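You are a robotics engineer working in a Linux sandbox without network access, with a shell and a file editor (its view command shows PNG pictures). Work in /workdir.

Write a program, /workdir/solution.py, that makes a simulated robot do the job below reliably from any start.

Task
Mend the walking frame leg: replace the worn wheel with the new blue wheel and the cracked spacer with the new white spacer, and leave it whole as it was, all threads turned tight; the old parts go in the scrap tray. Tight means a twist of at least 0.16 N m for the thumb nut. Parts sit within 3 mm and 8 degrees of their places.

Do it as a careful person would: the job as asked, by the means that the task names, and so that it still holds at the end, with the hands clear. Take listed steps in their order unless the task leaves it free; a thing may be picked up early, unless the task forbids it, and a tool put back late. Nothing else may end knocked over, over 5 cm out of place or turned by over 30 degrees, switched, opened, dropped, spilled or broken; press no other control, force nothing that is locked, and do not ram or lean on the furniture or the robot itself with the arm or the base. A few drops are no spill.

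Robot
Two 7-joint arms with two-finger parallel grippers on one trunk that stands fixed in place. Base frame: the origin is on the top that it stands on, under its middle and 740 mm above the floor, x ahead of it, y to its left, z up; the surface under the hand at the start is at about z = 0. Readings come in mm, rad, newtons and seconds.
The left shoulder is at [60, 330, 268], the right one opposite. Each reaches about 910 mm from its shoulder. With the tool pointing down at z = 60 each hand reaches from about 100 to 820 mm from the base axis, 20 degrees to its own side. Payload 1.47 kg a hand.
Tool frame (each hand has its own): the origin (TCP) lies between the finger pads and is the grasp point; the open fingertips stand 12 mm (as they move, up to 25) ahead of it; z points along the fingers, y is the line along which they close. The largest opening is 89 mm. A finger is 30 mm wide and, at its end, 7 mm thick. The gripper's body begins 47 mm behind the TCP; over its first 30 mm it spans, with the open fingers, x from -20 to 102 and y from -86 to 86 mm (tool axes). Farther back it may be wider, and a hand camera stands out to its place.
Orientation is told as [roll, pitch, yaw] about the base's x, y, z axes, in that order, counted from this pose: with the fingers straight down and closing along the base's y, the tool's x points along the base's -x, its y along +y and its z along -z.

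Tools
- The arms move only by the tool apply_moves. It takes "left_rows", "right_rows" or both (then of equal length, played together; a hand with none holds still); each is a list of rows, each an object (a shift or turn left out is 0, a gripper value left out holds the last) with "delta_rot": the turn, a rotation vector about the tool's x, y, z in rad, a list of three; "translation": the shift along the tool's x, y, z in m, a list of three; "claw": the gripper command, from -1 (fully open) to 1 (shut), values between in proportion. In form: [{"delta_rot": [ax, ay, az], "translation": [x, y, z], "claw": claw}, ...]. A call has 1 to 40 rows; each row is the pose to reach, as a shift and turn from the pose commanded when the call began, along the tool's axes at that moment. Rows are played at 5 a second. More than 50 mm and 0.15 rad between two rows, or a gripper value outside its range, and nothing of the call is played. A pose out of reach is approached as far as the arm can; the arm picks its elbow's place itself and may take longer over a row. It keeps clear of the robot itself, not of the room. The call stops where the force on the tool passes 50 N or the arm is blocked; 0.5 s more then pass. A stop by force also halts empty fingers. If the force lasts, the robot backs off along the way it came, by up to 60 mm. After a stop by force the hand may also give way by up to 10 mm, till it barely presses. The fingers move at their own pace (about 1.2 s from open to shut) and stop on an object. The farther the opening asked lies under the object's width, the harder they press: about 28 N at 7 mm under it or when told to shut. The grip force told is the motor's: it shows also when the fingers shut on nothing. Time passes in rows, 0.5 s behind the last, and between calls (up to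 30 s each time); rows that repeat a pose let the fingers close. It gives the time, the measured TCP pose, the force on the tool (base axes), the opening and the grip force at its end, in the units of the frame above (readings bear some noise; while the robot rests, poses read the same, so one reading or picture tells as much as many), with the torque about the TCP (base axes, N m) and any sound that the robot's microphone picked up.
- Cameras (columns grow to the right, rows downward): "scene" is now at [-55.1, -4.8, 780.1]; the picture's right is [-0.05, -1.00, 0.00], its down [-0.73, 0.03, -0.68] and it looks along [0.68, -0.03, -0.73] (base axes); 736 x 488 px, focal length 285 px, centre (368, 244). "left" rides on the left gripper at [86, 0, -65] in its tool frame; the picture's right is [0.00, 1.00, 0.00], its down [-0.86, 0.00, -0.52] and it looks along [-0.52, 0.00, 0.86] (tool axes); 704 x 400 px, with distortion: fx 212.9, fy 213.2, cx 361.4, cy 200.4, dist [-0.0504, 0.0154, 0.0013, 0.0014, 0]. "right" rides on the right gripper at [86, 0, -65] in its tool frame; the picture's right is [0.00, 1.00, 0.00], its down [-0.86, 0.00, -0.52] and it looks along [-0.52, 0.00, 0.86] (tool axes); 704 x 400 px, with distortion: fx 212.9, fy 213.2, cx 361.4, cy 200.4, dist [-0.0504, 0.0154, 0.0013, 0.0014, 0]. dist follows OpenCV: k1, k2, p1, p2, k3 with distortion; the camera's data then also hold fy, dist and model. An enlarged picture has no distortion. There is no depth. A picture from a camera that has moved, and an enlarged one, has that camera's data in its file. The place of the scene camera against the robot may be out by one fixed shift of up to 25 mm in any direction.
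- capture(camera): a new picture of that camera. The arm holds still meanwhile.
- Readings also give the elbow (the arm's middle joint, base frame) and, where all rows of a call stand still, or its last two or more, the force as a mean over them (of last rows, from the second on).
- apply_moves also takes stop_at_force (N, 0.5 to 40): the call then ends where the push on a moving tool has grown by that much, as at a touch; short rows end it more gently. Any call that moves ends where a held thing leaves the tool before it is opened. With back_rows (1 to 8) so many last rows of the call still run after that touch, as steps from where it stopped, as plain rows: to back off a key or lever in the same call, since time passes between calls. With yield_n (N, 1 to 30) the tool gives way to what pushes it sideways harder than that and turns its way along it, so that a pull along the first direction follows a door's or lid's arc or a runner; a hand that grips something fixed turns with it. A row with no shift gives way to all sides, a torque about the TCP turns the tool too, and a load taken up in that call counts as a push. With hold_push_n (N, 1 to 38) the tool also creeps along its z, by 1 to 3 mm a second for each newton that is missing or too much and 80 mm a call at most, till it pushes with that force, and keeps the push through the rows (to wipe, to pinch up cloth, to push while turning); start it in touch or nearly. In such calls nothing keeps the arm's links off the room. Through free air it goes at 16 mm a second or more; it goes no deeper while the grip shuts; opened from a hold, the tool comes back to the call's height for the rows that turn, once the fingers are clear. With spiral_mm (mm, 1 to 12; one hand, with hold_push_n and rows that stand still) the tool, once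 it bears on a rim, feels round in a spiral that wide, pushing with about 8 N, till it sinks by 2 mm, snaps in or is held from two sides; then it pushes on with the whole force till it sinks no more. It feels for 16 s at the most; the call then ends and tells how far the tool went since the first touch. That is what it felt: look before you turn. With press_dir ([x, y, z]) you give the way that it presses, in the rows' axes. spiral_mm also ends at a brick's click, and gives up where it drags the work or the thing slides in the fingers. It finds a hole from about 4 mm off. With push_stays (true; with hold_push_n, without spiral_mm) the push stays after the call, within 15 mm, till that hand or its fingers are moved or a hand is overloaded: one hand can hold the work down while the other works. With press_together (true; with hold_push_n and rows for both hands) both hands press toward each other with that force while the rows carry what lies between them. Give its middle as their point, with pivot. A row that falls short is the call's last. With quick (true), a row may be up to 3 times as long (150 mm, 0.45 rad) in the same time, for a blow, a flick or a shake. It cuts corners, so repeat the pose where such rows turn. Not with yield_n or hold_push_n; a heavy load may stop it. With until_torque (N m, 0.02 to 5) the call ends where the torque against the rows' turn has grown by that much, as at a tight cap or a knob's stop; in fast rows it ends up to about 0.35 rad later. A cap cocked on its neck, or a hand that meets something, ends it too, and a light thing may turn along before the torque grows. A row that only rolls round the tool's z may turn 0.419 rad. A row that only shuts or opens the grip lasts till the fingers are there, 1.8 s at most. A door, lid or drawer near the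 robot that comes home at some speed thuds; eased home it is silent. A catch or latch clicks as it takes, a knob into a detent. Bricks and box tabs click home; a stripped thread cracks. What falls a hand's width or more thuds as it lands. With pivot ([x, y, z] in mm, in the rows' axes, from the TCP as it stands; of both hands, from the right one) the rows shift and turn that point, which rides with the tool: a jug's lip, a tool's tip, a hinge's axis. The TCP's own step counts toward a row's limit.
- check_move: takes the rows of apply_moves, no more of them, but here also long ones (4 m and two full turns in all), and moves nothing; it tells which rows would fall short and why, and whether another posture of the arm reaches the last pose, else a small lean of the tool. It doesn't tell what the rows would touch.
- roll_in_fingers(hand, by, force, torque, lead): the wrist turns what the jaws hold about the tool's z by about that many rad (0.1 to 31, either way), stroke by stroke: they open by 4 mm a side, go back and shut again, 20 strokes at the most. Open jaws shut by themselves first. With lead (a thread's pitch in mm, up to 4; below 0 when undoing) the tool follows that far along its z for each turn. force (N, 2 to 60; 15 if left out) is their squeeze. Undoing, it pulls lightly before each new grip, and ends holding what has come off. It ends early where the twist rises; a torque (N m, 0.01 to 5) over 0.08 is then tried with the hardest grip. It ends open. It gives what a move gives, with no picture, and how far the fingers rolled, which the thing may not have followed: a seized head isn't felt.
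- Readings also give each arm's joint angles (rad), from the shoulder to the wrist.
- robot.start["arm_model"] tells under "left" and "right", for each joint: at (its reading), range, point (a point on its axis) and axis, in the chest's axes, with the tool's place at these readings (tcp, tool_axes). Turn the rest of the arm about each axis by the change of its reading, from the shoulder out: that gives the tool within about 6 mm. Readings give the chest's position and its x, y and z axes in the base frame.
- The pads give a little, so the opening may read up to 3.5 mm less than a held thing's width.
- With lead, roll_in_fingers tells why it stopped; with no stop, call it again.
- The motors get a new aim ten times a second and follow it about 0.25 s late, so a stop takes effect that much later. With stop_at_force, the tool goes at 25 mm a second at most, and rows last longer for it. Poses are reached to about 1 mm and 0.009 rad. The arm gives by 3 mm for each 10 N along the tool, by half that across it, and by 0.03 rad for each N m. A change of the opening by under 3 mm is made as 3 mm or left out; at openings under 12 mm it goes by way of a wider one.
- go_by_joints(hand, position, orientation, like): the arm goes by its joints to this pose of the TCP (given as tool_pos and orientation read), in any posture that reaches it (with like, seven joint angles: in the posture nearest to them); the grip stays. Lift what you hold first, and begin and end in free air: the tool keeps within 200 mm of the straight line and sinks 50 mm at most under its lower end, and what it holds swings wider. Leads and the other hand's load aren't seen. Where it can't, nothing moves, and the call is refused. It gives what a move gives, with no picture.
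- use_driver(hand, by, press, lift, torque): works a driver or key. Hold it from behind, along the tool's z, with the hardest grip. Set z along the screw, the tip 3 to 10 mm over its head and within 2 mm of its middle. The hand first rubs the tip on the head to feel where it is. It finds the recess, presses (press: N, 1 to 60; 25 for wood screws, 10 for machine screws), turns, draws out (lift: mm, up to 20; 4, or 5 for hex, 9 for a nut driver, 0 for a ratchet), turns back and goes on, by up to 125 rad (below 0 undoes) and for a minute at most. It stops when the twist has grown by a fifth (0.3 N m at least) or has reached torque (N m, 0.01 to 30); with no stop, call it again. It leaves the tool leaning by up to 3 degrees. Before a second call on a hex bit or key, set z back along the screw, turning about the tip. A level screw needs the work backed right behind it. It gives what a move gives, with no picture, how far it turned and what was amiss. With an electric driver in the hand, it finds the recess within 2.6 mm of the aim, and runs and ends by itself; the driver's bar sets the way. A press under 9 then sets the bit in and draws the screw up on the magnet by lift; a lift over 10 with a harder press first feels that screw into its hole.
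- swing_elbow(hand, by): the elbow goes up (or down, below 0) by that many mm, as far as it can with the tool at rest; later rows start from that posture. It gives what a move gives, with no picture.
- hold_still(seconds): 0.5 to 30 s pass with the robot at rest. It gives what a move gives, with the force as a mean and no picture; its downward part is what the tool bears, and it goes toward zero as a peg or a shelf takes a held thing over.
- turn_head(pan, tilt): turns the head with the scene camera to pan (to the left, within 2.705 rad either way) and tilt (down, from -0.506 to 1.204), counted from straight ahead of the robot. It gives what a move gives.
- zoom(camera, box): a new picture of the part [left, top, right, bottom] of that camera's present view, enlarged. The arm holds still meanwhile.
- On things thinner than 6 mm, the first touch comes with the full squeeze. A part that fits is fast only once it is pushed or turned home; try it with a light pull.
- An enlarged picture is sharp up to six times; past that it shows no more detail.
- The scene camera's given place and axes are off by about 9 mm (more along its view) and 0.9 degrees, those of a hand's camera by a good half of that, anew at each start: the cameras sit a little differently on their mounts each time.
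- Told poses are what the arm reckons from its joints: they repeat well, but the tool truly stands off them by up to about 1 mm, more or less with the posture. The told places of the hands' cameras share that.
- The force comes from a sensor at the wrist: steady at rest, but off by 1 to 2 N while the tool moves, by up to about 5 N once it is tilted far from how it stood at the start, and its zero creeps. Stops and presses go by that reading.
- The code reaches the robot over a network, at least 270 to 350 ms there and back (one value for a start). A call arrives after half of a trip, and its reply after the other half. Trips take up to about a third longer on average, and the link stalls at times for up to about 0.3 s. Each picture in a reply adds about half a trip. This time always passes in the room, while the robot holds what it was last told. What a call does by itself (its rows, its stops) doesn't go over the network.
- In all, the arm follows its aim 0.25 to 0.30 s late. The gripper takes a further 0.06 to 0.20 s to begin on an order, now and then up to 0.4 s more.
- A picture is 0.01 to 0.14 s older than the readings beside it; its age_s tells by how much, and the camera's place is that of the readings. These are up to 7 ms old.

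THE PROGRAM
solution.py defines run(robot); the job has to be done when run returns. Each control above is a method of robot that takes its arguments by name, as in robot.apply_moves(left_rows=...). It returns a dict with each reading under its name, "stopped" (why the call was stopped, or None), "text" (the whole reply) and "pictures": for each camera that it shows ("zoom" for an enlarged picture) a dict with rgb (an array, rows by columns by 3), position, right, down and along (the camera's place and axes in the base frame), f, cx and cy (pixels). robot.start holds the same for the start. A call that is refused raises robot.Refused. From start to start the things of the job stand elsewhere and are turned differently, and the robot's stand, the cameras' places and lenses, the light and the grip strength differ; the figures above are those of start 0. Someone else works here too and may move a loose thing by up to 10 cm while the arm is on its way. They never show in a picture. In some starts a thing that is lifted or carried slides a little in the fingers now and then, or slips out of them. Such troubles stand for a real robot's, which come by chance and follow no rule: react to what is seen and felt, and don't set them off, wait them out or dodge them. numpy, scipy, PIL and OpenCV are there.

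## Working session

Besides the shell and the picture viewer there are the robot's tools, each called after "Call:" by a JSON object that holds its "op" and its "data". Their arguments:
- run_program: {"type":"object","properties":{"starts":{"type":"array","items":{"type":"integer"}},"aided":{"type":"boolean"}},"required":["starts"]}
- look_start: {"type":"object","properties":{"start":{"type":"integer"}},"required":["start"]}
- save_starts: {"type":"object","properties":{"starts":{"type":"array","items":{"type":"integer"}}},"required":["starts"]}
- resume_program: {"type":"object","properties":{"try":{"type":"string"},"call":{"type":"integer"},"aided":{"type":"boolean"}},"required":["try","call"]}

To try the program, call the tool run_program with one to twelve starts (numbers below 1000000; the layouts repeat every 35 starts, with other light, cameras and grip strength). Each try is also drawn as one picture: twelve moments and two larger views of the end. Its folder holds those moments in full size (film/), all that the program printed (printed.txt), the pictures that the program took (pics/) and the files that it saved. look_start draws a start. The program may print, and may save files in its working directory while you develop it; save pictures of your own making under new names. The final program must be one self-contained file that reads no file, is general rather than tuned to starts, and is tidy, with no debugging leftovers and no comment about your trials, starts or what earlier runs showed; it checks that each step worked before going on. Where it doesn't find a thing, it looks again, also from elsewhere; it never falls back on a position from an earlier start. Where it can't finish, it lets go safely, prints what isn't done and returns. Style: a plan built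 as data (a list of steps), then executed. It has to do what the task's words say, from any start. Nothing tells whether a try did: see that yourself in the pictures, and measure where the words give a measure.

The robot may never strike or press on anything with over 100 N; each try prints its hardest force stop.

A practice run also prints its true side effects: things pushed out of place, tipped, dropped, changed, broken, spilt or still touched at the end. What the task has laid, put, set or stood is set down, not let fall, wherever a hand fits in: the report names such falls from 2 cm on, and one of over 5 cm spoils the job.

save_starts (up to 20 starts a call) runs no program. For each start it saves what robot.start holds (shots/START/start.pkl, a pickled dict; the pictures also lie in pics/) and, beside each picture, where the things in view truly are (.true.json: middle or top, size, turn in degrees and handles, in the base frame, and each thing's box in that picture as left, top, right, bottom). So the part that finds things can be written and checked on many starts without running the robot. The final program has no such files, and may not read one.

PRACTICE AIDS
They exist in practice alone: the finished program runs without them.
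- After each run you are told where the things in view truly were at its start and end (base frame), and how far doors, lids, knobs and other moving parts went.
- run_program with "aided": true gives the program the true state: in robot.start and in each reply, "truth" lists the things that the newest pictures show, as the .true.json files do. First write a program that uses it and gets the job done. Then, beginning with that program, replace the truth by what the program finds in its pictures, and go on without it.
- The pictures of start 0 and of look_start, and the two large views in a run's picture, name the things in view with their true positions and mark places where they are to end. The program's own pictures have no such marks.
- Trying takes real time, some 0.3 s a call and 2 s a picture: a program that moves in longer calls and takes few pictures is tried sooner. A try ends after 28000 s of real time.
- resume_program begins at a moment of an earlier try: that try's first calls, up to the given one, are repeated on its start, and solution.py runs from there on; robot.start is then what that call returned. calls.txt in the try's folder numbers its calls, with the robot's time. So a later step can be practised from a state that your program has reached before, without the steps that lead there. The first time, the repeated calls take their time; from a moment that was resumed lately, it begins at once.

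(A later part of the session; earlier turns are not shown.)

Call:
{"op": "run_program", "data": {"starts": [0,8,17,18,20,21,22,24,26,30,32,34], "aided": true}}

```text
start 0: the program ran to its end; ended at 941 s after 243 calls; force stops 0; side effects: none; picture: runs/032_start0/film.png
truly, at the start (base frame, mm): white spacer middle [622.0, 163.0, 8.0], turned -119.0 degrees; blue wheel middle [636.0, 41.0, 19.0], turned 41.0 degrees; steel collar middle [640.0, -110.0, 111.0], turned 90.0 degrees; thumb nut middle [640.0, -110.0, 124.0], turned 90.0 degrees; end cap middle [640.0, -110.0, 144.0], turned 90.0 degrees; worn wheel middle [640.0, -110.0, 87.0], turned 90.0 degrees; scrap tray top [746.0, -452.0, 4.0], turned 73.0 degrees; leaflet middle [403.0, -186.0, 133.0], turned 86.0 degrees
truly, at the end (base frame, mm): white spacer middle [640.0, -110.0, 60.0], turned -82.0 degrees; blue wheel middle [640.0, -110.0, 87.0], turned -38.0 degrees; steel collar middle [640.0, -110.0, 111.0], turned 88.0 degrees; thumb nut middle [640.0, -110.0, 124.0], turned 137.0 degrees; end cap middle [640.0, -110.0, 144.0], turned 86.0 degrees; worn wheel middle [736.0, -484.0, 23.0], turned 86.0 degrees; cracked spacer middle [764.0, -393.0, 12.0], turned 75.0 degrees; scrap tray top [746.0, -452.0, 4.0], turned 73.0 degrees
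  the thumb nut slipped out of the fingers
  the worn wheel slipped out of the fingers
real s 1271

start 8: the program ran to its end; ended at 1127 s after 333 calls; force stops 0; side effects: walker wheel old was dropped, not set down; picture: runs/032_start8/film.png
truly, at the start (base frame, mm): white spacer middle [583.0, 99.0, 8.0], turned 71.0 degrees; blue wheel middle [639.0, 225.0, 19.0], turned 93.0 degrees; steel collar middle [590.0, -10.0, 111.0], turned 90.0 degrees; thumb nut middle [590.0, -10.0, 124.0], turned 90.0 degrees; end cap middle [590.0, -10.0, 144.0], turned 90.0 degrees; worn wheel middle [590.0, -10.0, 87.0], turned 90.0 degrees; cracked spacer middle [590.0, -10.0, 60.0], turned 90.0 degrees; scrap tray top [675.0, -337.0, 4.0], turned 62.0 degrees; leaflet middle [355.0, -66.0, 133.0], turned 96.0 degrees
truly, at the end (base frame, mm): white spacer middle [590.0, -10.0, 60.0], turned 64.0 degrees; blue wheel middle [590.0, -10.0, 87.0], turned 95.0 degrees; steel collar middle [590.0, -10.0, 111.0], turned 133.0 degrees; thumb nut middle [590.0, -10.0, 124.0], turned 95.0 degrees; end cap middle [590.0, -10.0, 144.0], turned 89.0 degrees; worn wheel middle [684.0, -312.0, 23.0], turned 94.0 degrees; cracked spacer middle [607.0, -392.0, 12.0], turned 28.0 degrees; scrap tray top [676.0, -337.0, 4.0], turned 62.0 degrees
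  the worn wheel slipped out of the fingers
  the cracked spacer slipped out of the fingers
  the fingers met something over the cracked spacer
  the fingers met something over the cracked spacer
  the blue wheel slipped out of the fingers
  the fingers missed the steel collar
  the steel collar is not as it was
real s 1465

start 17: the program ran to its end; ended at 1012 s after 301 calls; force stops 0; side effects: walker spacer old was dropped, not set down; picture: runs/032_start17/film.png
truly, at the start (base frame, mm): white spacer middle [631.0, -4.0, 8.0], turned -56.0 degrees; blue wheel middle [545.0, 146.0, 19.0], turned 42.0 degrees; steel collar middle [540.0, -60.0, 111.0], turned 90.0 degrees; thumb nut middle [540.0, -60.0, 124.0], turned 90.0 degrees; end cap middle [540.0, -60.0, 144.0], turned 90.0 degrees; worn wheel middle [540.0, -60.0, 87.0], turned 90.0 degrees; cracked spacer middle [540.0, -60.0, 60.0], turned 90.0 degrees; scrap tray top [657.0, -413.0, 4.0], turned 59.0 degrees; leaflet middle [316.0, -7.0, 133.0], turned 92.0 degrees
truly, at the end (base frame, mm): white spacer middle [540.0, -60.0, 60.0], turned -40.0 degrees; blue wheel middle [540.0, -60.0, 87.0], turned 38.0 degrees; steel collar middle [540.0, -60.0, 111.0], turned 166.0 degrees; thumb nut middle [540.0, -60.0, 124.0], turned -88.0 degrees; end cap middle [540.0, -60.0, 144.0], turned -103.0 degrees; worn wheel middle [676.0, -388.0, 23.0], turned 89.0 degrees; cracked spacer middle [609.0, -427.0, 12.0], turned -9.0 degrees; scrap tray top [657.0, -413.0, 4.0], turned 59.0 degrees
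  the cracked spacer slipped out of the fingers
  the white spacer does not go down the axle
  the end cap slipped out of the fingers
real s 1374

start 18: the program ran to its end; ended at 1400 s after 838 calls; force stops 0; side effects: none; picture: runs/032_start18/film.png
truly, at the start (base frame, mm): white spacer middle [713.0, 85.0, 8.0], turned 82.0 degrees; blue wheel middle [597.0, 172.0, 19.0], turned 8.0 degrees; steel collar middle [540.0, -10.0, 111.0], turned 90.0 degrees; thumb nut middle [540.0, -10.0, 124.0], turned 90.0 degrees; end cap middle [540.0, -10.0, 144.0], turned 90.0 degrees; worn wheel middle [540.0, -10.0, 87.0], turned 90.0 degrees; cracked spacer middle [540.0, -10.0, 60.0], turned 90.0 degrees; scrap tray top [581.0, -397.0, 4.0], turned 104.0 degrees; leaflet middle [273.0, 14.0, 133.0], turned 90.0 degrees
truly, at the end (base frame, mm): white spacer middle [540.0, -10.0, 60.0], turned 130.0 degrees; blue wheel middle [540.0, -10.0, 87.0], turned 67.0 degrees; steel collar middle [540.0, -10.0, 111.0], turned -38.0 degrees; thumb nut middle [540.0, -10.0, 124.0], turned -90.0 degrees; end cap middle [580.0, -35.0, 22.0], turned 51.0 degrees; worn wheel middle [585.0, -429.0, 23.0], turned 91.0 degrees; cracked spacer middle [599.0, -329.0, 12.0], turned 17.0 degrees; scrap tray top [581.0, -397.0, 4.0], turned 104.0 degrees
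  the steel collar slipped out of the fingers
  the end cap slipped out of the fingers
  the end cap is nowhere to be seen
  the end cap is nowhere to be seen
  the end cap is nowhere to be seen
  the end cap is nowhere to be seen
  the end cap is nowhere to be seen
  the end cap is nowhere to be seen
  the end cap is nowhere to be seen
not done: press the end cap on; leave the worn wheel in the scrap tray; leave the cracked spacer in the scrap tray; take the hands clear
real s 2009

start 20: the program ran to its end; ended at 1032 s after 292 calls; force stops 0; side effects: none; picture: runs/032_start20/film.png
truly, at the start (base frame, mm): white spacer middle [542.0, 208.0, 8.0], turned 33.0 degrees; blue wheel middle [506.0, 80.0, 19.0], turned -103.0 degrees; steel collar middle [590.0, -10.0, 111.0], turned 90.0 degrees; thumb nut middle [590.0, -10.0, 124.0], turned 90.0 degrees; end cap middle [590.0, -10.0, 144.0], turned 90.0 degrees; worn wheel middle [590.0, -10.0, 87.0], turned 90.0 degrees; cracked spacer middle [590.0, -10.0, 60.0], turned 90.0 degrees; scrap tray top [706.0, -340.0, 4.0], turned 73.0 degrees; leaflet middle [321.0, -10.0, 133.0], turned 90.0 degrees
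truly, at the end (base frame, mm): white spacer middle [590.0, -10.0, 60.0], turned 60.0 degrees; blue wheel middle [590.0, -10.0, 87.0], turned -107.0 degrees; steel collar middle [590.0, -10.0, 111.0], turned 88.0 degrees; thumb nut middle [590.0, -10.0, 124.0], turned -157.0 degrees; end cap middle [590.0, -10.0, 144.0], turned 87.0 degrees; worn wheel middle [723.0, -314.0, 23.0], turned 81.0 degrees; cracked spacer middle [691.0, -402.0, 12.0], turned -143.0 degrees; scrap tray top [706.0, -340.0, 4.0], turned 73.0 degrees
  the blue wheel slipped out of the fingers
  the blue wheel slipped out of the fingers
  the thumb nut slipped out of the fingers
real s 1352

start 21: the program ran to its end; ended at 1109 s after 323 calls; force stops 0; side effects: none; picture: runs/032_start21/film.png
truly, at the start (base frame, mm): white spacer middle [615.0, -32.0, 8.0], turned 142.0 degrees; blue wheel middle [794.0, -15.0, 19.0], turned 57.0 degrees; steel collar middle [640.0, -110.0, 111.0], turned 90.0 degrees; thumb nut middle [640.0, -110.0, 124.0], turned 90.0 degrees; end cap middle [640.0, -110.0, 144.0], turned 90.0 degrees; worn wheel middle [640.0, -110.0, 87.0], turned 90.0 degrees; scrap tray top [741.0, -411.0, 4.0], turned 61.0 degrees; leaflet middle [402.0, -137.0, 133.0], turned 95.0 degrees
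truly, at the end (base frame, mm): white spacer middle [640.0, -110.0, 60.0], turned 154.0 degrees; blue wheel middle [640.0, -110.0, 87.0], turned 88.0 degrees; steel collar middle [640.0, -111.0, 111.0], turned 89.0 degrees; thumb nut middle [640.0, -110.0, 124.0], turned 81.0 degrees; end cap middle [640.0, -110.0, 144.0], turned 119.0 degrees; worn wheel middle [725.0, -440.0, 23.0], turned 84.0 degrees; cracked spacer middle [771.0, -355.0, 12.0], turned 79.0 degrees; scrap tray top [741.0, -411.0, 4.0], turned 61.0 degrees
  the blue wheel slipped out of the fingers
  the end cap slipped out of the fingers
real s 1476

start 22: the program ran to its end; ended at 1761 s after 571 calls; force stops 4, the hardest at 65 N; side effects: walker spacer old on the floor; walker wheel old on the floor; walker spacer old was dropped, not set down; walker wheel old was dropped, not set down; picture: runs/032_start22/film.png
truly, at the start (base frame, mm): white spacer middle [558.0, 111.0, 8.0], turned -117.0 degrees; blue wheel middle [735.0, 136.0, 19.0], turned -4.0 degrees; thumb nut middle [590.0, 40.0, 124.0], turned 90.0 degrees; end cap middle [590.0, 40.0, 144.0], turned 90.0 degrees; worn wheel middle [590.0, 40.0, 87.0], turned 90.0 degrees; scrap tray top [689.0, -326.0, 4.0], turned 70.0 degrees; leaflet middle [384.0, -14.0, 133.0], turned 96.0 degrees
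truly, at the end (base frame, mm): white spacer middle [590.0, 40.0, 60.0], turned -87.0 degrees; blue wheel middle [590.0, 40.0, 87.0], turned 3.0 degrees; steel collar middle [590.0, 40.0, 111.0], turned 80.0 degrees; thumb nut middle [590.0, 40.0, 124.0], turned -90.0 degrees; end cap middle [718.0, 41.0, 9.0], turned 171.0 degrees; worn wheel middle [833.0, 575.0, -721.0], turned 123.0 degrees; scrap tray top [689.0, -326.0, 4.0], turned 70.0 degrees
  the end cap slipped out of the fingers
  the worn wheel slipped out of the fingers
  the worn wheel is nowhere to be seen for now
  the cracked spacer slipped out of the fingers
  the cracked spacer is nowhere to be seen for now
  the white spacer does not go down the axle
  the worn wheel slipped out of the fingers
  the worn wheel slipped out of the fingers
  the arm did not get through
  the arm did not get through
  the worn wheel slipped out of the fingers
  the worn wheel slipped out of the fingers
  the worn wheel slipped out of the fingers
  the worn wheel slipped out of the fingers
  the worn wheel slipped out of the fingers
not done: leave the worn wheel in the scrap tray; leave the cracked spacer in the scrap tray; take the hands clear
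real s 2561

start 24: the program ran to its end; ended at 1555 s after 754 calls; force stops 0; side effects: walker wheel old was dropped, not set down; walker spacer old was dropped, not set down; picture: runs/032_start24/film.png
truly, at the start (base frame, mm): white spacer middle [701.0, -13.0, 8.0], turned 96.0 degrees; blue wheel middle [730.0, 252.0, 19.0], turned -69.0 degrees; thumb nut middle [590.0, 40.0, 124.0], turned 90.0 degrees; end cap middle [590.0, 40.0, 144.0], turned 90.0 degrees; worn wheel middle [590.0, 40.0, 87.0], turned 90.0 degrees; scrap tray top [712.0, -314.0, 4.0], turned 112.0 degrees; leaflet middle [377.0, 34.0, 133.0], turned 78.0 degrees
truly, at the end (base frame, mm): blue wheel middle [590.0, 40.0, 87.0], turned -68.0 degrees; steel collar middle [590.0, 40.0, 111.0], turned 83.0 degrees; thumb nut middle [590.0, 40.0, 124.0], turned -111.0 degrees; end cap middle [590.0, 40.0, 144.0], turned 166.0 degrees; worn wheel middle [701.0, -280.0, 23.0], turned 94.0 degrees; cracked spacer middle [619.0, -201.0, 8.0], turned 128.0 degrees; scrap tray top [712.0, -314.0, 4.0], turned 112.0 degrees
  the worn wheel slipped out of the fingers
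  the cracked spacer slipped out of the fingers
  the cracked spacer is nowhere to be seen for now
  the fingers missed the white spacer
  the white spacer is not as it was
  the cracked spacer is nowhere to be seen
  the cracked spacer is nowhere to be seen
  the cracked spacer is nowhere to be seen
  the cracked spacer is nowhere to be seen
  the fingers missed the cracked spacer
  the cracked spacer is not as it was
  no hand can bring the cracked spacer to the tray
  the fingers met something over the cracked spacer
  no hand can bring the cracked spacer to the tray
not done: leave the cracked spacer in the scrap tray; take the hands clear
real s 2076

start 26: the program ran to its end; ended at 600 s after 186 calls; force stops 0; side effects: none; picture: runs/032_start26/film.png
truly, at the start (base frame, mm): white spacer middle [468.0, 46.0, 8.0], turned -44.0 degrees; blue wheel middle [723.0, 196.0, 19.0], turned 83.0 degrees; thumb nut middle [590.0, -60.0, 124.0], turned 90.0 degrees; end cap middle [590.0, -60.0, 144.0], turned 90.0 degrees; worn wheel middle [590.0, -60.0, 87.0], turned 90.0 degrees; cracked spacer middle [590.0, -60.0, 60.0], turned 90.0 degrees; scrap tray top [718.0, -397.0, 4.0], turned 86.0 degrees; leaflet middle [329.0, -20.0, 133.0], turned 90.0 degrees
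truly, at the end (base frame, mm): white spacer middle [590.0, -60.0, 60.0], turned -77.0 degrees; blue wheel middle [697.0, 129.0, 19.0], turned -127.0 degrees; steel collar middle [715.0, -186.0, 5.0], turned 92.0 degrees; thumb nut middle [589.0, 68.0, 8.0], turned -37.0 degrees; end cap middle [840.0, 0.0, 9.0], turned 80.0 degrees; worn wheel middle [715.0, -429.0, 23.0], turned 101.0 degrees; cracked spacer middle [724.0, -334.0, 12.0], turned 71.0 degrees; scrap tray top [718.0, -397.0, 4.0], turned 86.0 degrees
  the end cap slipped out of the fingers
  the blue wheel slipped out of the fingers
  no hand can bring the blue wheel to the axle
  no hand can bring the blue wheel to the axle
  no hand can bring the blue wheel to the axle
  no hand can bring the blue wheel to the axle
  no hand can bring the blue wheel to the axle
  no hand can bring the blue wheel to the axle
  no hand can bring the blue wheel to the axle
not done: fit the blue wheel; refit the steel collar; screw the thumb nut on tight; press the end cap on; leave the worn wheel in the scrap tray; leave the cracked spacer in the scrap tray; take the hands clear
real s 781

start 30: the program ran to its end; ended at 1026 s after 286 calls; force stops 0; side effects: none; picture: runs/032_start30/film.png
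truly, at the start (base frame, mm): blue wheel middle [658.0, 303.0, 19.0], turned -99.0 degrees; thumb nut middle [540.0, 90.0, 124.0], turned 90.0 degrees; end cap middle [540.0, 90.0, 144.0], turned 90.0 degrees; worn wheel middle [540.0, 90.0, 87.0], turned 90.0 degrees; cracked spacer middle [540.0, 90.0, 60.0], turned 90.0 degrees; scrap tray top [648.0, -267.0, 4.0], turned 111.0 degrees; leaflet middle [301.0, 1.0, 133.0], turned 94.0 degrees
truly, at the end (base frame, mm): blue wheel middle [540.0, 90.0, 87.0], turned -101.0 degrees; steel collar middle [540.0, 90.0, 111.0], turned 86.0 degrees; thumb nut middle [540.0, 90.0, 124.0], turned 80.0 degrees; end cap middle [540.0, 90.0, 144.0], turned -178.0 degrees; worn wheel middle [638.0, -238.0, 23.0], turned 92.0 degrees; cracked spacer middle [669.0, -326.0, 12.0], turned 76.0 degrees; scrap tray top [648.0, -267.0, 4.0], turned 111.0 degrees; yarn peg middle [510.0, -660.0, 69.0], turned 90.0 degrees
  the thumb nut slipped out of the fingers
  the blue wheel slipped out of the fingers
  the end cap slipped out of the fingers
real s 1355

start 32: the program ran to its end; ended at 1051 s after 335 calls; force stops 0; side effects: none; picture: runs/032_start32/film.png
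truly, at the start (base frame, mm): white spacer middle [586.0, 288.0, 8.0], turned -58.0 degrees; blue wheel middle [472.0, 333.0, 19.0], turned -177.0 degrees; steel collar middle [540.0, 40.0, 111.0], turned 90.0 degrees; thumb nut middle [540.0, 40.0, 124.0], turned 90.0 degrees; end cap middle [540.0, 40.0, 144.0], turned 90.0 degrees; worn wheel middle [540.0, 40.0, 87.0], turned 90.0 degrees; cracked spacer middle [540.0, 40.0, 60.0], turned 90.0 degrees; scrap tray top [657.0, -325.0, 4.0], turned 81.0 degrees; leaflet middle [325.0, -1.0, 133.0], turned 96.0 degrees
truly, at the end (base frame, mm): white spacer middle [540.0, 40.0, 60.0], turned 96.0 degrees; blue wheel middle [540.0, 40.0, 87.0], turned -145.0 degrees; steel collar middle [540.0, 40.0, 111.0], turned 88.0 degrees; thumb nut middle [540.0, 40.0, 124.0], turned 87.0 degrees; end cap middle [540.0, 40.0, 144.0], turned 111.0 degrees; worn wheel middle [652.0, -359.0, 23.0], turned 83.0 degrees; cracked spacer middle [668.0, -261.0, 12.0], turned -145.0 degrees; scrap tray top [658.0, -325.0, 4.0], turned 81.0 degrees; yarn peg middle [510.0, -710.0, 69.0], turned 90.0 degrees
  the white spacer slipped out of the fingers
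  the fingers missed the blue wheel
  the blue wheel is not as it was
  the blue wheel slipped out of the fingers
real s 1376

start 34: the program ran to its end; ended at 1161 s after 345 calls; force stops 0; side effects: none; picture: runs/032_start34/film.png
truly, at the start (base frame, mm): white spacer middle [689.0, 247.0, 8.0], turned -138.0 degrees; blue wheel middle [564.0, 384.0, 19.0], turned -7.0 degrees; thumb nut middle [590.0, 90.0, 124.0], turned 90.0 degrees; end cap middle [590.0, 90.0, 144.0], turned 90.0 degrees; worn wheel middle [590.0, 90.0, 87.0], turned 90.0 degrees; cracked spacer middle [590.0, 90.0, 60.0], turned 90.0 degrees; scrap tray top [730.0, -249.0, 4.0], turned 93.0 degrees; leaflet middle [371.0, 35.0, 133.0], turned 80.0 degrees
truly, at the end (base frame, mm): white spacer middle [590.0, 90.0, 60.0], turned -146.0 degrees; blue wheel middle [590.0, 90.0, 87.0], turned 9.0 degrees; steel collar middle [590.0, 90.0, 111.0], turned -101.0 degrees; thumb nut middle [590.0, 90.0, 124.0], turned 88.0 degrees; end cap middle [590.0, 90.0, 144.0], turned -26.0 degrees; worn wheel middle [730.0, -284.0, 23.0], turned 78.0 degrees; cracked spacer middle [726.0, -186.0, 12.0], turned -81.0 degrees; scrap tray top [730.0, -249.0, 4.0], turned 93.0 degrees
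  the steel collar slipped out of the fingers
  the end cap slipped out of the fingers
  the fingers met something over the end cap
real s 1592
```

```bash
cd /workdir && cat dev/tl.sh; grep -n -E ">>|DROP|leant" runs/032_start22/log.txt | cut -c1-150 | sed -n 1,60p; grep -l leant runs/032_*/log.txt
```

```text
# usage: tl.sh RUN START first-line picture-indices
tail -n +$3 runs/$1_start$2/log.txt | cut -c1-230 | sed 's/  */ /g; s/q237.*el [0-9]*//; s/<_tent//; s/<attempt//'
python3 - <<F
exec(open('/workdir/dev/data.py').read())
L=entries('runs/$1_start$2'); sheet([(loadpic(L[i]['file'])['rgb'],str(L[i]['n'])) for i in ($4) if i<len(L)],3,w=480)
F
15:    >> done: look over the bench
19:    >> done: find the blue wheel
22:    >> done: find the white spacer
36:    DROPS {'end cap': -1, 'thumb nut': -1, 'steel collar': -1, 'worn wheel': 0, 'blue wheel': -1, 'cracked spacer': 0, 'white spacer': -1}
40:    >>   the end cap slipped out of the fingers
50:    >> done: pull off the end cap
67:    >> done: unscrew the thumb nut
80:    >> done: lift off the steel collar
100:    DROPPING worn wheel [ 619.73 -106.82  238.55    0.66    0.  ]
105:    >>   the worn wheel slipped out of the fingers
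186:    >>   the worn wheel is nowhere to be seen for now
187:    >> done: lift off the worn wheel
202:    DROPPING cracked spacer [612.27 -20.6  195.47  -1.31   0.52]
207:    >>   the cracked spacer slipped out of the fingers
282:    >>   the cracked spacer is nowhere to be seen for now
283:    >> done: lift off the cracked spacer
284:    >> done: gather what has strayed
302:    >>   the white spacer does not go down the axle
328:    >> done: fit the white spacer
348:    >> done: fit the blue wheel
366:    >> done: refit the steel collar
395:    >> done: screw the thumb nut on tight
421:    >> done: press the end cap on
471:    >>   the worn wheel slipped out of the fingers
484:    >>   the worn wheel slipped out of the fingers
498:    >>   the arm did not get through
501:    >>   the arm did not get through
517:    >>   the worn wheel slipped out of the fingers
531:    >>   the worn wheel slipped out of the fingers
544:    >>   the worn wheel slipped out of the fingers
557:    >>   the worn wheel slipped out of the fingers
607:    >>   the worn wheel slipped out of the fingers
612:    >> not done: leave the worn wheel in the scrap tray; leave the cracked spacer in the scrap tray; take the hands clear
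613:    >> real s 2561
```

```bash
cd /workdir && cat src/d1_vision.py
```

```text
# ---------------------------------------------------------------- finding round parts by their edges

# Limits of warmth, greenness and brightness (see tones).
COLOURS = {
    "red": ((0.5, 2.5), (-1.0, -0.2), (0, 9)),
    "yellow": ((0.5, 2.0), (0.1, 0.6), (0, 9)),
    "blue": ((-2.0, -0.25), (-0.25, 0.1), (0, 9)),
    "black": ((-0.25, 0.5), (-0.15, 0.18), (0, 4.6)),
    "grey": ((-0.2, 0.55), (-0.15, 0.2), (0, 9)),
    "steel": ((-0.25, 0.55), (-0.15, 0.2), (3.6, 9)),
    "white": ((-0.2, 0.55), (-0.15, 0.2), (4.1, 9)),
}
CLEAR_FIT, FAIR_FIT, FAINT_FIT = 0.48, 0.37, 0.27       # edge scores
COMPASS = level(np.arange(8) * np.pi / 4)[:, :2].T
SIDE_WEIGHTS = np.array([3, 3, 3, 2, 2, 1, 1, 1]) / 16      # the worst sides of an outline count most


def coloured(kind, tone):
    low, high = np.transpose(COLOURS[kind.colour])
    return ((tone > low) & (tone < high)).all(axis=-1)


def edge_image(picture, blur):
    """The structure tensor of the log colours: how much they step, and which way."""
    shade = cv2.GaussianBlur(np.log(picture.rgb.astype(np.float32) + 20), (0, 0), blur)
    down, across = np.gradient(shade * 2.5 * blur, axis=(0, 1))
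    return np.stack([dot(across, across), dot(across, down), dot(down, down)], axis=-1).astype(np.float32)


def frames_toward(eye, bases, axes):
    """For each pose of a part: its frame with x toward the eye, and the eye's distance and height in it."""
    height = dot(eye - bases, axes)[:, None]
    aside = eye - bases - height * axes
    toward = unit(aside + 1e-6)
    return np.stack([toward, np.cross(axes, toward), axes], axis=1), dot(aside, toward)[:, None], height


def edges_of(kind, out, height):
    """Points on the part's edges, their directions and whether the eye sees them, in the frame above."""
    corners = np.array([(kind.bore[0], 0), *kind.outline, (kind.bore[1], kind.height)], float)
    faces = unit(np.diff(corners, axis=0))
    points, ways, seen = [], [], []

    def add(r, z, angle, way, visible):
        angle = np.broadcast_to(angle, visible.shape)
        points.append(level(angle) * r + UP * z)
        ways.append(level(angle + np.pi / 2) if way is None else level(angle) * way[0] + UP * way[1])
        seen.append(visible)

    def facing(face, r, z, angle):
        return face[1] * (out * np.cos(angle) - r) - face[0] * (height - z) > 0

    for i, (r, z) in enumerate(corners):
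        angle = np.linspace(0, 2 * np.pi, 16 if r > 7 else 8, endpoint=False) + 0.2
        if r > 0:
            beside = faces[max(i - 1, 0):i + 1]
            meet = np.any if beside[0, 0] * beside[-1, 1] >= beside[0, 1] * beside[-1, 0] else np.all
            add(r, z, angle, None, meet([facing(face, r, z, angle) for face in beside], axis=0))
    for corner, step, face in zip(corners, np.diff(corners, axis=0), faces):
        count = int(round(step[1] / 5))
        for r, z in (corner + step * (i + 0.5) / count for i in range(count)):
            cosine = (r + face[0] / face[1] * (height - z)) / np.maximum(out, 1e-6)
            add(r, z, np.arccos(np.clip(cosine, -1, 1)) * [-1, 1], face, np.tile(abs(cosine) < 1, 2))
    return [np.concatenate(rows, axis=1) for rows in (points, ways, seen)]


def edge_scores(picture, edges, kind, bases, axes, unhidden=None):
    """From 0 to 1 for each pose: how well the picture's edges run along the part's, on all its sides."""
    frames, out, height = frames_toward(picture.eye, bases, axes)
    points, ways, seen = edges_of(kind, out, height)
    points, ways = bases[:, None] + points @ frames, ways @ frames
    pixels = picture.project(points)
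    u, v = np.moveaxis(picture.project(points + 0.2 * ways) - pixels, -1, 0)
    length = np.hypot(u, v) + 1e-9
    u, v = u / length, v / length
    uu, uv, vv = np.moveaxis(sample(edges, pixels), -1, 0)
    along = np.maximum(uu * u * u + 2 * uv * u * v + vv * v * v, 0)
    across, along = np.sqrt(np.maximum(uu + vv - along, 0)), np.sqrt(along)
    if unhidden:
        seen = seen & unhidden(points)
    x, y = np.moveaxis(pixels - picture.project(bases + axes * kind.height / 2)[:, None], -1, 0)
    outward = np.stack([v, -u], axis=-1) * np.sign(x * v - y * u)[..., None]
    sides = np.maximum(outward @ COMPASS - 0.7, 0) * (seen * length)[..., None]
    scores = np.einsum("nk,nks->ns", (across - along) / (across + along + 0.08), sides) / (sides.sum(axis=1) + 1e-6)
    return np.sort(scores, axis=1) @ SIDE_WEIGHTS


def climb(picture, kind, pose_of, starts, steps, unhidden=None):
    """(score, values) of the best fit near the starts; pose_of turns rows of values into bases and axes."""
    values, steps = np.array(starts, float), np.array(steps, float)
    around = np.array(list(itertools.product(*[(0, -1, 1) if step else (0,) for step in steps])))
    scale = picture.scale_at(pose_of(values)[0][0])
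    while True:
        edges = edge_image(picture, max(0.45 * steps[0] * scale, 0.3 * scale, 0.8))
        for _ in range(3):
            tried = values[:, None] + around * steps
            scores = edge_scores(picture, edges, kind, *pose_of(tried.reshape(-1, len(steps))), unhidden)
            scores = scores.reshape(len(values), -1)
            values = tried[np.arange(len(values)), scores.argmax(axis=1)]
        if steps[0] < 0.12:
            return scores.max(axis=1), values
        steps /= 2


def looks_like(picture, kind, base, axis):
    """Whether the body there (of a wheel, the hub) has the part's colour."""
    ring = level(np.arange(12) * np.pi / 6) @ square_to(axis) * 0.8 * kind.width / 2
    ends = [base + ring + axis * z for z in (kind.grip_from, kind.height - 1)]
    inside = filled(picture, [picture.project(np.vstack(ends))])
    return inside.any() and coloured(kind, np.median(tones(picture.rgb[inside]), axis=0))


def resting_at(kind, z, upness):
    """The pose_of of a part on a level at height z; its values are its middle's x and y, and its bearing."""
    def pose_of(values):
        axes = level(values[:, 2]) * np.sqrt(1 - upness ** 2) + UP * upness
        return np.insert(values[:, :2], 2, z + kind.under_middle(upness), axis=1) - axes * kind.height / 2, axes
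    return pose_of


def likely_places(picture, edges, kind, point, reach, step):
    """The places within reach of the point at which the picture has edges and the part's colour."""
    span = np.arange(-reach, reach + 1, step)
    places = point + np.stack(np.meshgrid(span, span, 0), axis=-1)[:, :, 0]
    pixels = picture.project(places + UP * (kind.grip_from + kind.height) / 2)
    window = (int(kind.width * picture.scale_at(point)) + 1,) * 2
    colour = cv2.blur(coloured(kind, tones(picture.rgb)).astype(np.float32), window)
    busy = cv2.blur((edges[..., 0] + edges[..., 2] > 0.1 ** 2).astype(np.float32), window)
    return places[(sample(colour, pixels) > 0.3) & (sample(busy, pixels) > 0.08)]


def candidates(picture, kind, point, reach, rests, free=None):
    """(score, base, axis) of the fits of a part that rests within reach of the point, at its height, best first."""
    scale = picture.scale_at(point)
    step = max(1.7 / scale, 1.5, kind.radius / 20)
    edges = edge_image(picture, 0.5 * step * scale)
    places, fits = likely_places(picture, edges, kind, point, reach, step), []
    if free and len(places):
        places = places[free(places)]
    for upness in rests if len(places) else ():
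        pose_of, leans = resting_at(kind, point[2], upness), abs(upness) < 1
        either_way = upness == 0 and kind.bore[1]
        bearings = np.arange(0, np.pi if either_way else 2 * np.pi, np.pi / 6) if leans else np.zeros(1)
        scores = np.array([edge_scores(picture, edges, kind, *pose_of(np.insert(places[:, :2], 2, bearing, axis=1)))
                           for bearing in bearings])
        bearings, scores, starts = bearings[scores.argmax(axis=0)], scores.max(axis=0), []
        while len(starts) < 3 + reach / 20 and scores.max() > 0:
            best = scores.argmax()
            starts.append([*places[best, :2], bearings[best]])
            scores[np.linalg.norm(places - places[best], axis=1) < 3 * step] = 0
        if starts:
            scores, values = climb(picture, kind, pose_of, starts, [step / 2, step / 2, 0.2 * leans])
            fits += [fit for fit in zip(scores, *pose_of(values)) if looks_like(picture, kind, *fit[1:])]
    fits = [fit for fit in fits if not free or free(at_height(fit[1] + fit[2] * kind.height / 2, point[2])[None])]
    return sorted(fits, key=lambda fit: -fit[0])


def find_part(picture, world, part, point, reach):
    """The fits of the part near the point, however it rests, at places where it could be seen; best first."""
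    def fits(z, rests):
        return candidates(picture, part.kind, at_height(point, z), reach, rests,
                          lambda places: ~world.hides(part, places, picture.eye))
    spokes = world.perch_under(part, point)
    if spokes is None or part.kind.is_wheel:
        return fits(point[2], part.kind.rests)
    on_top, wedged = fits(spokes + 2, part.kind.rests), fits(spokes - 9, (0.87, 0.55))
    return sorted(on_top + wedged, key=lambda fit: -fit[0])


def slid(picture, kind, base, axis, ways, starts, steps, unhidden=None):
    """(score, base) of the best fit of a part that can only shift along these ways."""
    def pose_of(values):
        return base + values @ ways, np.tile(axis, (len(values), 1))
    scores, values = climb(picture, kind, pose_of, starts, steps, unhidden)
    base = base + values[scores.argmax()] @ ways
    return scores.max() * looks_like(picture, kind, base, axis), base


def sized_up(picture, kind, base, axis):
    """A fit in which the part's distance is free too; its size in the picture tells that."""
    ways = square_to(base + axis * kind.height / 2 - picture.eye)
    return slid(picture, kind, base, axis, ways, [(0, 0, farther) for farther in (0, -12, 12)], [1, 1, 5])


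def leaned(picture, kind, base, axis):
    """(score, base, axis) of a fit in which the part's distance and lean are free too."""
    middle = base + axis * kind.height / 2
    ways, aside = square_to(middle - picture.eye), square_to(axis)[:2]

    def pose_of(values):
        axes = unit(axis + values[:, 3:] @ aside)
        return middle + values[:, :3] @ ways - axes * kind.height / 2, axes
    starts = [(0, 0, farther, 0, 0) for farther in (0, -14, 14)]
    scores, values = climb(picture, kind, pose_of, starts, [1.5, 1.5, 6, 0.1, 0.1])
    base, axis = (rows[scores.argmax()] for rows in pose_of(values))
    return scores.max() * looks_like(picture, kind, base, axis), base, axis


def closer_fit(picture, world, part, score, base, axis):
    """(score, base, axis) of a fit again, freed from its level if the part seems to rest on something else."""
    kind, fits = part.kind, [(score, base, axis)]
    leaning = min(abs(axis[2] - upness) for upness in (1, 0, -0.7, -1)) > 0.01
    if (sized := sized_up(picture, kind, base, axis))[1][2] > base[2] + 7 or part.place == "perch":
        fits.append((*sized, axis))
    if leaning or fits[-1][0] < CLEAR_FIT:
        if (freed := leaned(picture, kind, *fits[-1][1:]))[0] > fits[-1][0] + 0.08 or leaning:
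            fits.append(freed)
    return next((fit for fit in fits[::-1] if world.bears(replace(part, base=fit[1], axis=fit[2]))), (0, base, axis))


def find_on_axle(picture, kind, axle):
    """(score, base) of the part's best fit at any height from its seat to the axle's tip."""
    ways = np.array([UP, unit(np.cross(axle - picture.eye, UP))])
    return slid(picture, kind, axle, UP, ways, [(z, 0) for z in np.arange(kind.seat, AXLE_TOP + 1, 3)], [1, 0.7])


def find_held(picture, arm):
    """(score, offset) of the held part, which may have sunk a little between the pads."""
    hold, position, axes = arm.hold, arm.position, arm.axes

    def unhidden(points):
        _, y, z = np.moveaxis((points - position) @ axes, -1, 0)
        return (abs(y) < hold.gap / 2 - 1) | (abs(y) > hold.gap / 2 + 15) & (z > TIP_DEPTH)
    ways = np.array([downward(0.4), [0, 1, 0]]) @ axes.T
    score, base = slid(picture, hold.part.kind, arm.held_base, axes @ hold.axis, ways,
                       [(sunk, 0) for sunk in range(-4, 11, 2)], [0.7, 0.4], unhidden)
    return score, (base - position) @ axes * [1, 0, 1]


def solve_mount(sightings, part):
    """(camera's error, part's base, misfit) that best explain these (picture, base seen in it)."""
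    middle = part.axis * part.kind.height / 2

    def errors(values):
        rows = [values[:6] / [4, 4, 4, 0.008, 0.008, 0.008]]
        for picture, base in sightings:
            camera = Picture(picture.data, values[:6])
            expected = (at_height(values[6:], part.base[2]) + middle - camera.eye) @ camera.axes
            seen = (base + middle - picture.eye) @ picture.axes
            distance = np.linalg.norm(seen)
            rows += [(unit(expected) * distance - seen) / 0.3, [(np.linalg.norm(expected) / distance - 1) / 0.015]]
        return np.concatenate(rows)
    start = [0, 0, 0, 0, 0, 0, *sightings[0][1][:2]]
    fit = least_squares(errors, start, loss="soft_l1", x_scale=[1, 1, 1, 0.002, 0.002, 0.002, 1, 1])
    return fit.x[:6], at_height(fit.x[6:], part.base[2]), fit.cost
```

```bash
cd /workdir && sed -n '440,502p' runs/032_start22/log.txt | cut -c1-200 | sed 's/  */ /g; s/q237.*el [0-9]*//'
```

```text
 find_part #417 worn wheel [586. -40. 13.] 117.0 [(0.12, [565.3, -23.8, 42.0], 1), (0.1, [646.0, -80.4, 32.0], -1)] ('true', [833.0, 575.0, -721.0], 'tilt', 0)
 find_part #418 worn wheel [ 590. -440. 0.] 135 [(0.05, [713.2, -467.9, 42.2], 1), (0.05, [642.1, -441.4, 42.2], 1)] ('true', [833.0, 575.0, -721.0], 'tilt', 0)
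 find_part #419 worn wheel [ 830. -440. 0.] 135 [(0.14, [773.8, -349.6, 42.2], 1), (0.13, [906.6, -414.7, 42.2], 1)] ('true', [833.0, 575.0, -721.0], 'tilt', 0)
 find_part #420 worn wheel [ 590. -200. 0.] 135 [(0.13, [546.2, -166.7, 42.2], 1), (0.1, [621.0, -157.6, 42.2], 1)] ('true', [833.0, 575.0, -721.0], 'tilt', 0)
 find_part #421 worn wheel [ 830. -200. 0.] 135 [(0.16, [798.0, -279.5, 42.2], 1), (0.16, [820.5, -323.2, 42.2], 1)] ('true', [833.0, 575.0, -721.0], 'tilt', 0)
 find_part #422 worn wheel [ 350. -440. 0.] 135 [(0.06, [420.8, -521.2, 42.2], 1), (0.06, [409.6, -490.8, 42.2], 1)] ('true', [833.0, 575.0, -721.0], 'tilt', 0)
 find_part #423 worn wheel [ 350. -200. 0.] 135 [(0.07, [279.6, -70.6, 19.0], -1), (0.04, [280.5, -81.5, 42.2], 1)] ('true', [833.0, 575.0, -721.0], 'tilt', 0)
 find_part #424 worn wheel [590. 40. 0.] 135 [(0.09, [639.7, -24.8, 19.0], -1), (0.09, [489.6, -14.6, 42.2], 1)] ('true', [833.0, 575.0, -721.0], 'tilt', 0)
 find_part #425 worn wheel [830. 40. 0.] 135 [(0.16, [890.2, 160.9, 19.0], -1), (0.14, [902.2, 160.7, 42.2], 1)] ('true', [833.0, 575.0, -721.0], 'tilt', 0)
 find_part #426 worn wheel [350. 40. 0.] 135 [(0.09, [278.0, -51.9, 19.0], -1), (0.08, [261.5, 133.1, 42.2], 1)] ('true', [833.0, 575.0, -721.0], 'tilt', 0)
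 find_part #427 worn wheel [590. 280. 0.] 135 [(0.13, [640.6, 293.3, 19.0], -1), (0.13, [651.0, 304.9, 19.0], -1)] ('true', [833.0, 575.0, -721.0], 'tilt', 0)
 find_part #428 worn wheel [830. 280. 0.] 135 [(0.13, [958.8, 246.4, 42.2], 1), (0.13, [906.5, 251.2, 42.2], 1)] ('true', [833.0, 575.0, -721.0], 'tilt', 0)
 find_part #429 worn wheel [350. 280. 0.] 135 [(0.09, [277.2, 318.1, 42.2], 1), (0.09, [232.1, 311.2, 42.2], 1)] ('true', [833.0, 575.0, -721.0], 'tilt', 0)
 find_part #430 worn wheel [590. 520. 0.] 135 [(0.16, [476.3, 581.3, 29.0], 1), (0.15, [478.3, 590.6, 29.0], 1)] ('true', [833.0, 575.0, -721.0], 'tilt', 0)
 find_part #431 worn wheel [830. 520. 0.] 135 [(0.17, [915.3, 652.3, 19.0], -1), (0.15, [853.5, 627.0, 42.2], 1)] ('true', [833.0, 575.0, -721.0], 'tilt', 0)
 find_part #432 worn wheel [350. 520. 0.] 135 [(0.27, [426.5, 555.9, 42.2], 1), (0.19, [428.6, 582.4, 42.2], 1)] ('true', [833.0, 575.0, -721.0], 'tilt', 0)
 #433 t1369 l go<_dropping_go [639.8 39.6 261. -1.96 -0. ] F [-0.1 -1. 0.8] Mz 0.01 gap 88.8 
 find_on_axle #434 worn wheel 0.52 [590.22 40.13 67.38] ('true', [833.0, 575.0, -721.0], 'tilt', 0)
 #435 t1374 l go<_dropping_go [445.4 -12. 322.9 0.64 -0. ] F [-0.2 -0.5 0.3] Mz 0.02 gap 88.8 
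 #436 t1376 l go<_dropping_go [396.5 -26.3 340.5 1.28 0. ] F [-0.2 -1. 0.6] Mz 0.02 gap 88.8 
 find_tray (array([ 686.24, -329.5 , 0. ]), np.float64(70.90352714743938)) {'name': 'scrap tray', 'top': [689.0, -326.0, 4.0], 'size': [224.0, 154.0], 'yaw': 70.0}
 choose_transfer worn wheel right [589.75 40.04 113.67 0.61 0. ] -> [ 675.77 -359.74 50.3 0.75 0. ] tray cost 92
 #438 t1381 l go<_dropping_go [396.5 -26.3 369.6 -0.82 -0. ] F [ 0. -0.6 0.6] Mz 0.02 gap 88.8 
 #439 t1384 l unfold<park [249.8 560.5 400.3 0.88 -0. ] F [ 0.2 -0.6 -0.1] Mz 0.02 gap 88.8 
 #440 t1387 r unfold<call_out [461.4 -49.1 369.9 0.61 0. ] F [-0.4 -0.4 0.3] Mz -0.03 gap 88.4 
 #441 t1390 r go<_dropping_go [590.6 39.9 214. 0.61 -0. ] F [-0.5 -0.3 0.5] Mz -0.02 gap 52.5 
 #442 t1395 r grip<take [589.7 40.3 135.1 0.61 -0. ] F [-0.6 -0.3 0.3] Mz -0.02 gap 52.5 
 #443 t1397 r grip<take [590.1 40. 113.9 0.61 -0. ] F [-0.4 -0.3 0.7] Mz -0.02 gap 52.5 
 #444 t1399 r open_to<grip [590.6 38.7 114.4 0.61 0. ] F [ 0.8 -2.7 1.1] Mz -0.02 gap 31.1 
 #445 t1404 r rise<take [583. 33.5 138.4 0.61 0.09] F [-0.9 -2.2 0.5] Mz -0.03 gap 31.8  stops so far: 1 stopped in row 20 (right hand): the arm was blocked; th
 #446 t1406 r go<_dropping_go [587.3 30.8 217.3 0.61 0.06] F [ 0. -1.6 -1.1] Mz -0.03 gap 0.0  stops so far: 1 stopped in row 6 (right hand): the held thing left
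 >> the worn wheel slipped out of the fingers
 #447 t1408 r open_to<recover [587.1 31.1 214.6 0.61 0.07] F [-0.5 -0.6 0.4] Mz -0.02 gap 52.2  stops so far: 1
 #448 t1412 r go<_dropping_go [464.6 -53.5 339.6 2.7 0.01] F [-0.7 -0.6 0. ] Mz -0.03 gap 88.8  stops so far: 1
 find_on_axle #449 worn wheel 0.43 [589.82 39.74 69.56] ('true', [833.0, 575.0, -721.0], 'tilt', 0)
 #450 t1417 r go<_dropping_go [ 549.9 -329.8 339.4 2.1 -0.01] F [-0.6 -0.5 0.4] Mz -0.03 gap 88.8  stops so far: 1
 find_tray (array([ 691.34, -327.26, 0. ]), np.float64(70.54542852548262)) {'name': 'scrap tray', 'centre': [689.0, -326.0, 13.0], 'size': [230.0, 160.0, 26.0], 'yaw': 70.0, 'tilt': 0, 'foo
 choose_transfer worn wheel right [589.75 40.04 115.86 0.61 0. ] -> [ 680.68 -357.44 50.3 0.76 0. ] tray cost 42
 #452 t1422 r go<_dropping_go [589.4 40.2 211.9 0.61 0. ] F [-0.6 -0.3 0.4] Mz -0.01 gap 52.2  stops so far: 1
 #453 t1426 r grip<take [590. 40. 137.9 0.61 -0. ] F [-0.5 -0.4 0.8] Mz -0.02 gap 52.2  stops so far: 1
 #454 t1429 r grip<take [590.1 40.2 115.8 0.61 -0. ] F [-0.6 -0.3 0.4] Mz -0.02 gap 52.2  stops so far: 1
 #455 t1430 r open_to<grip [591.1 39.1 116.5 0.61 -0. ] F [ 0.7 -2.8 1.2] Mz -0.02 gap 31.1  stops so far: 1
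 #456 t1436 r rise<take [583.7 33.9 138.5 0.61 0.1 ] F [ 0.2 -1.9 0.7] Mz -0.01 gap 31.8  stops so far: 2 stopped in row 20 (right hand): the arm was blocked; th
 #457 t1438 r go<_dropping_go [594.9 -11.6 200.6 0.63 0.09] F [-0.8 -0.4 0.5] Mz -0.02 gap 0.0  heard: pop stops so far: 2 stopped in row 7 (right hand): the h
 >> the worn wheel slipped out of the fingers
 #458 t1440 r open_to<recover [595. -11.6 200.5 0.63 0.09] F [-0.3 -0.4 0.6] Mz -0.03 gap 52.2  stops so far: 2
 #459 t1444 r go<_dropping_go [481. -79.5 339.8 2.64 -0. ] F [-0.2 -0.7 0.4] Mz -0.03 gap 88.8  stops so far: 2
 find_on_axle #460 worn wheel 0.45 [589.97 39.47 67.19] ('true', [833.0, 575.0, -721.0], 'tilt', 0)
 #461 t1448 r go<_dropping_go [ 550.2 -327.9 340.1 2.11 -0. ] F [-0.2 -0.7 0.3] Mz -0.03 gap 88.8  stops so far: 2
 find_tray (array([ 691.36, -325.81, 0. ]), np.float64(70.90352714743939)) {'name': 'scrap tray', 'centre': [689.0, -326.0, 13.0], 'size': [230.0, 160.0, 26.0], 'yaw': 70.0, 'tilt': 0, 'foo
 choose_transfer worn wheel right [592.16 34.01 117.6 -1.19 0.52] -> [ 681.73 -362.49 54.41 -1.44 0.52] tray cost 53
 #463 t1453 r go<_dropping_go [583.6 -53.1 245.4 -0.4 0.39] F [-0.6 -0.6 0.4] Mz -0.06 gap 52.2  stops so far: 2
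 #464 t1456 r go<_dropping_go [592.4 33.8 218.6 -1.19 0.52] F [-0.2 -0.9 0.9] Mz -0.07 gap 52.2  stops so far: 2
 #465 t1460 r grip<take [591.9 34. 138.5 -1.19 0.52] F [-0.3 -0.8 0.8] Mz -0.06 gap 52.2  stops so far: 2
 #466 t1462 r grip<take [591.8 34. 117.6 -1.19 0.53] F [-0.4 -0.7 0.9] Mz -0.06 gap 52.2  stops so far: 2
 #467 t1464 r open_to<grip [593.1 34.2 118.4 -1.19 0.53] F [2. 0.5 0.8] Mz -0.11 gap 31.1  stops so far: 2
 #468 t1467 r rise<take [592.8 34.4 119.6 -1.2 0.51] F [0.9 0.4 0. ] Mz -0.13 gap 31.1  stops so far: 3, the hardest at 54 N stopped in row 11 (right hand): the f
 #469 t1468 r go<_dropping_go [593. 34.1 121.6 -1.22 0.5 ] F [-2.2 -1.3 1.2] Mz -0.26 gap 31.1  stops so far: 4, the hardest at 60 N stopped in row 4 (right hand
 >> the arm did not get through
 #470 t1471 r rise<rise_clear [593. 33.8 123. -1.23 0.49] F [-0.9 -1.2 1.7] Mz -0.15 gap 31.1  stops so far: 5, the hardest at 60 N stopped in row 11 (right han
 #471 t1474 r go<_dropping_go [592.8 32. 123.2 -1.33 0.5 ] F [-3.7 -3.1 1.8] Mz 0.05 gap 31.1  stops so far: 6, the hardest at 65 N stopped in row 5 (right hand):
 >> the arm did not get through
 #472 t1475 r feel_down<put_aside [592.7 32. 123.1 -1.33 0.5 ] F [ 0.4 -0.8 0.9] Mz -0.03 gap 30.7  stops so far: 6, the hardest at 65 N stopped in row 2 (right h
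```

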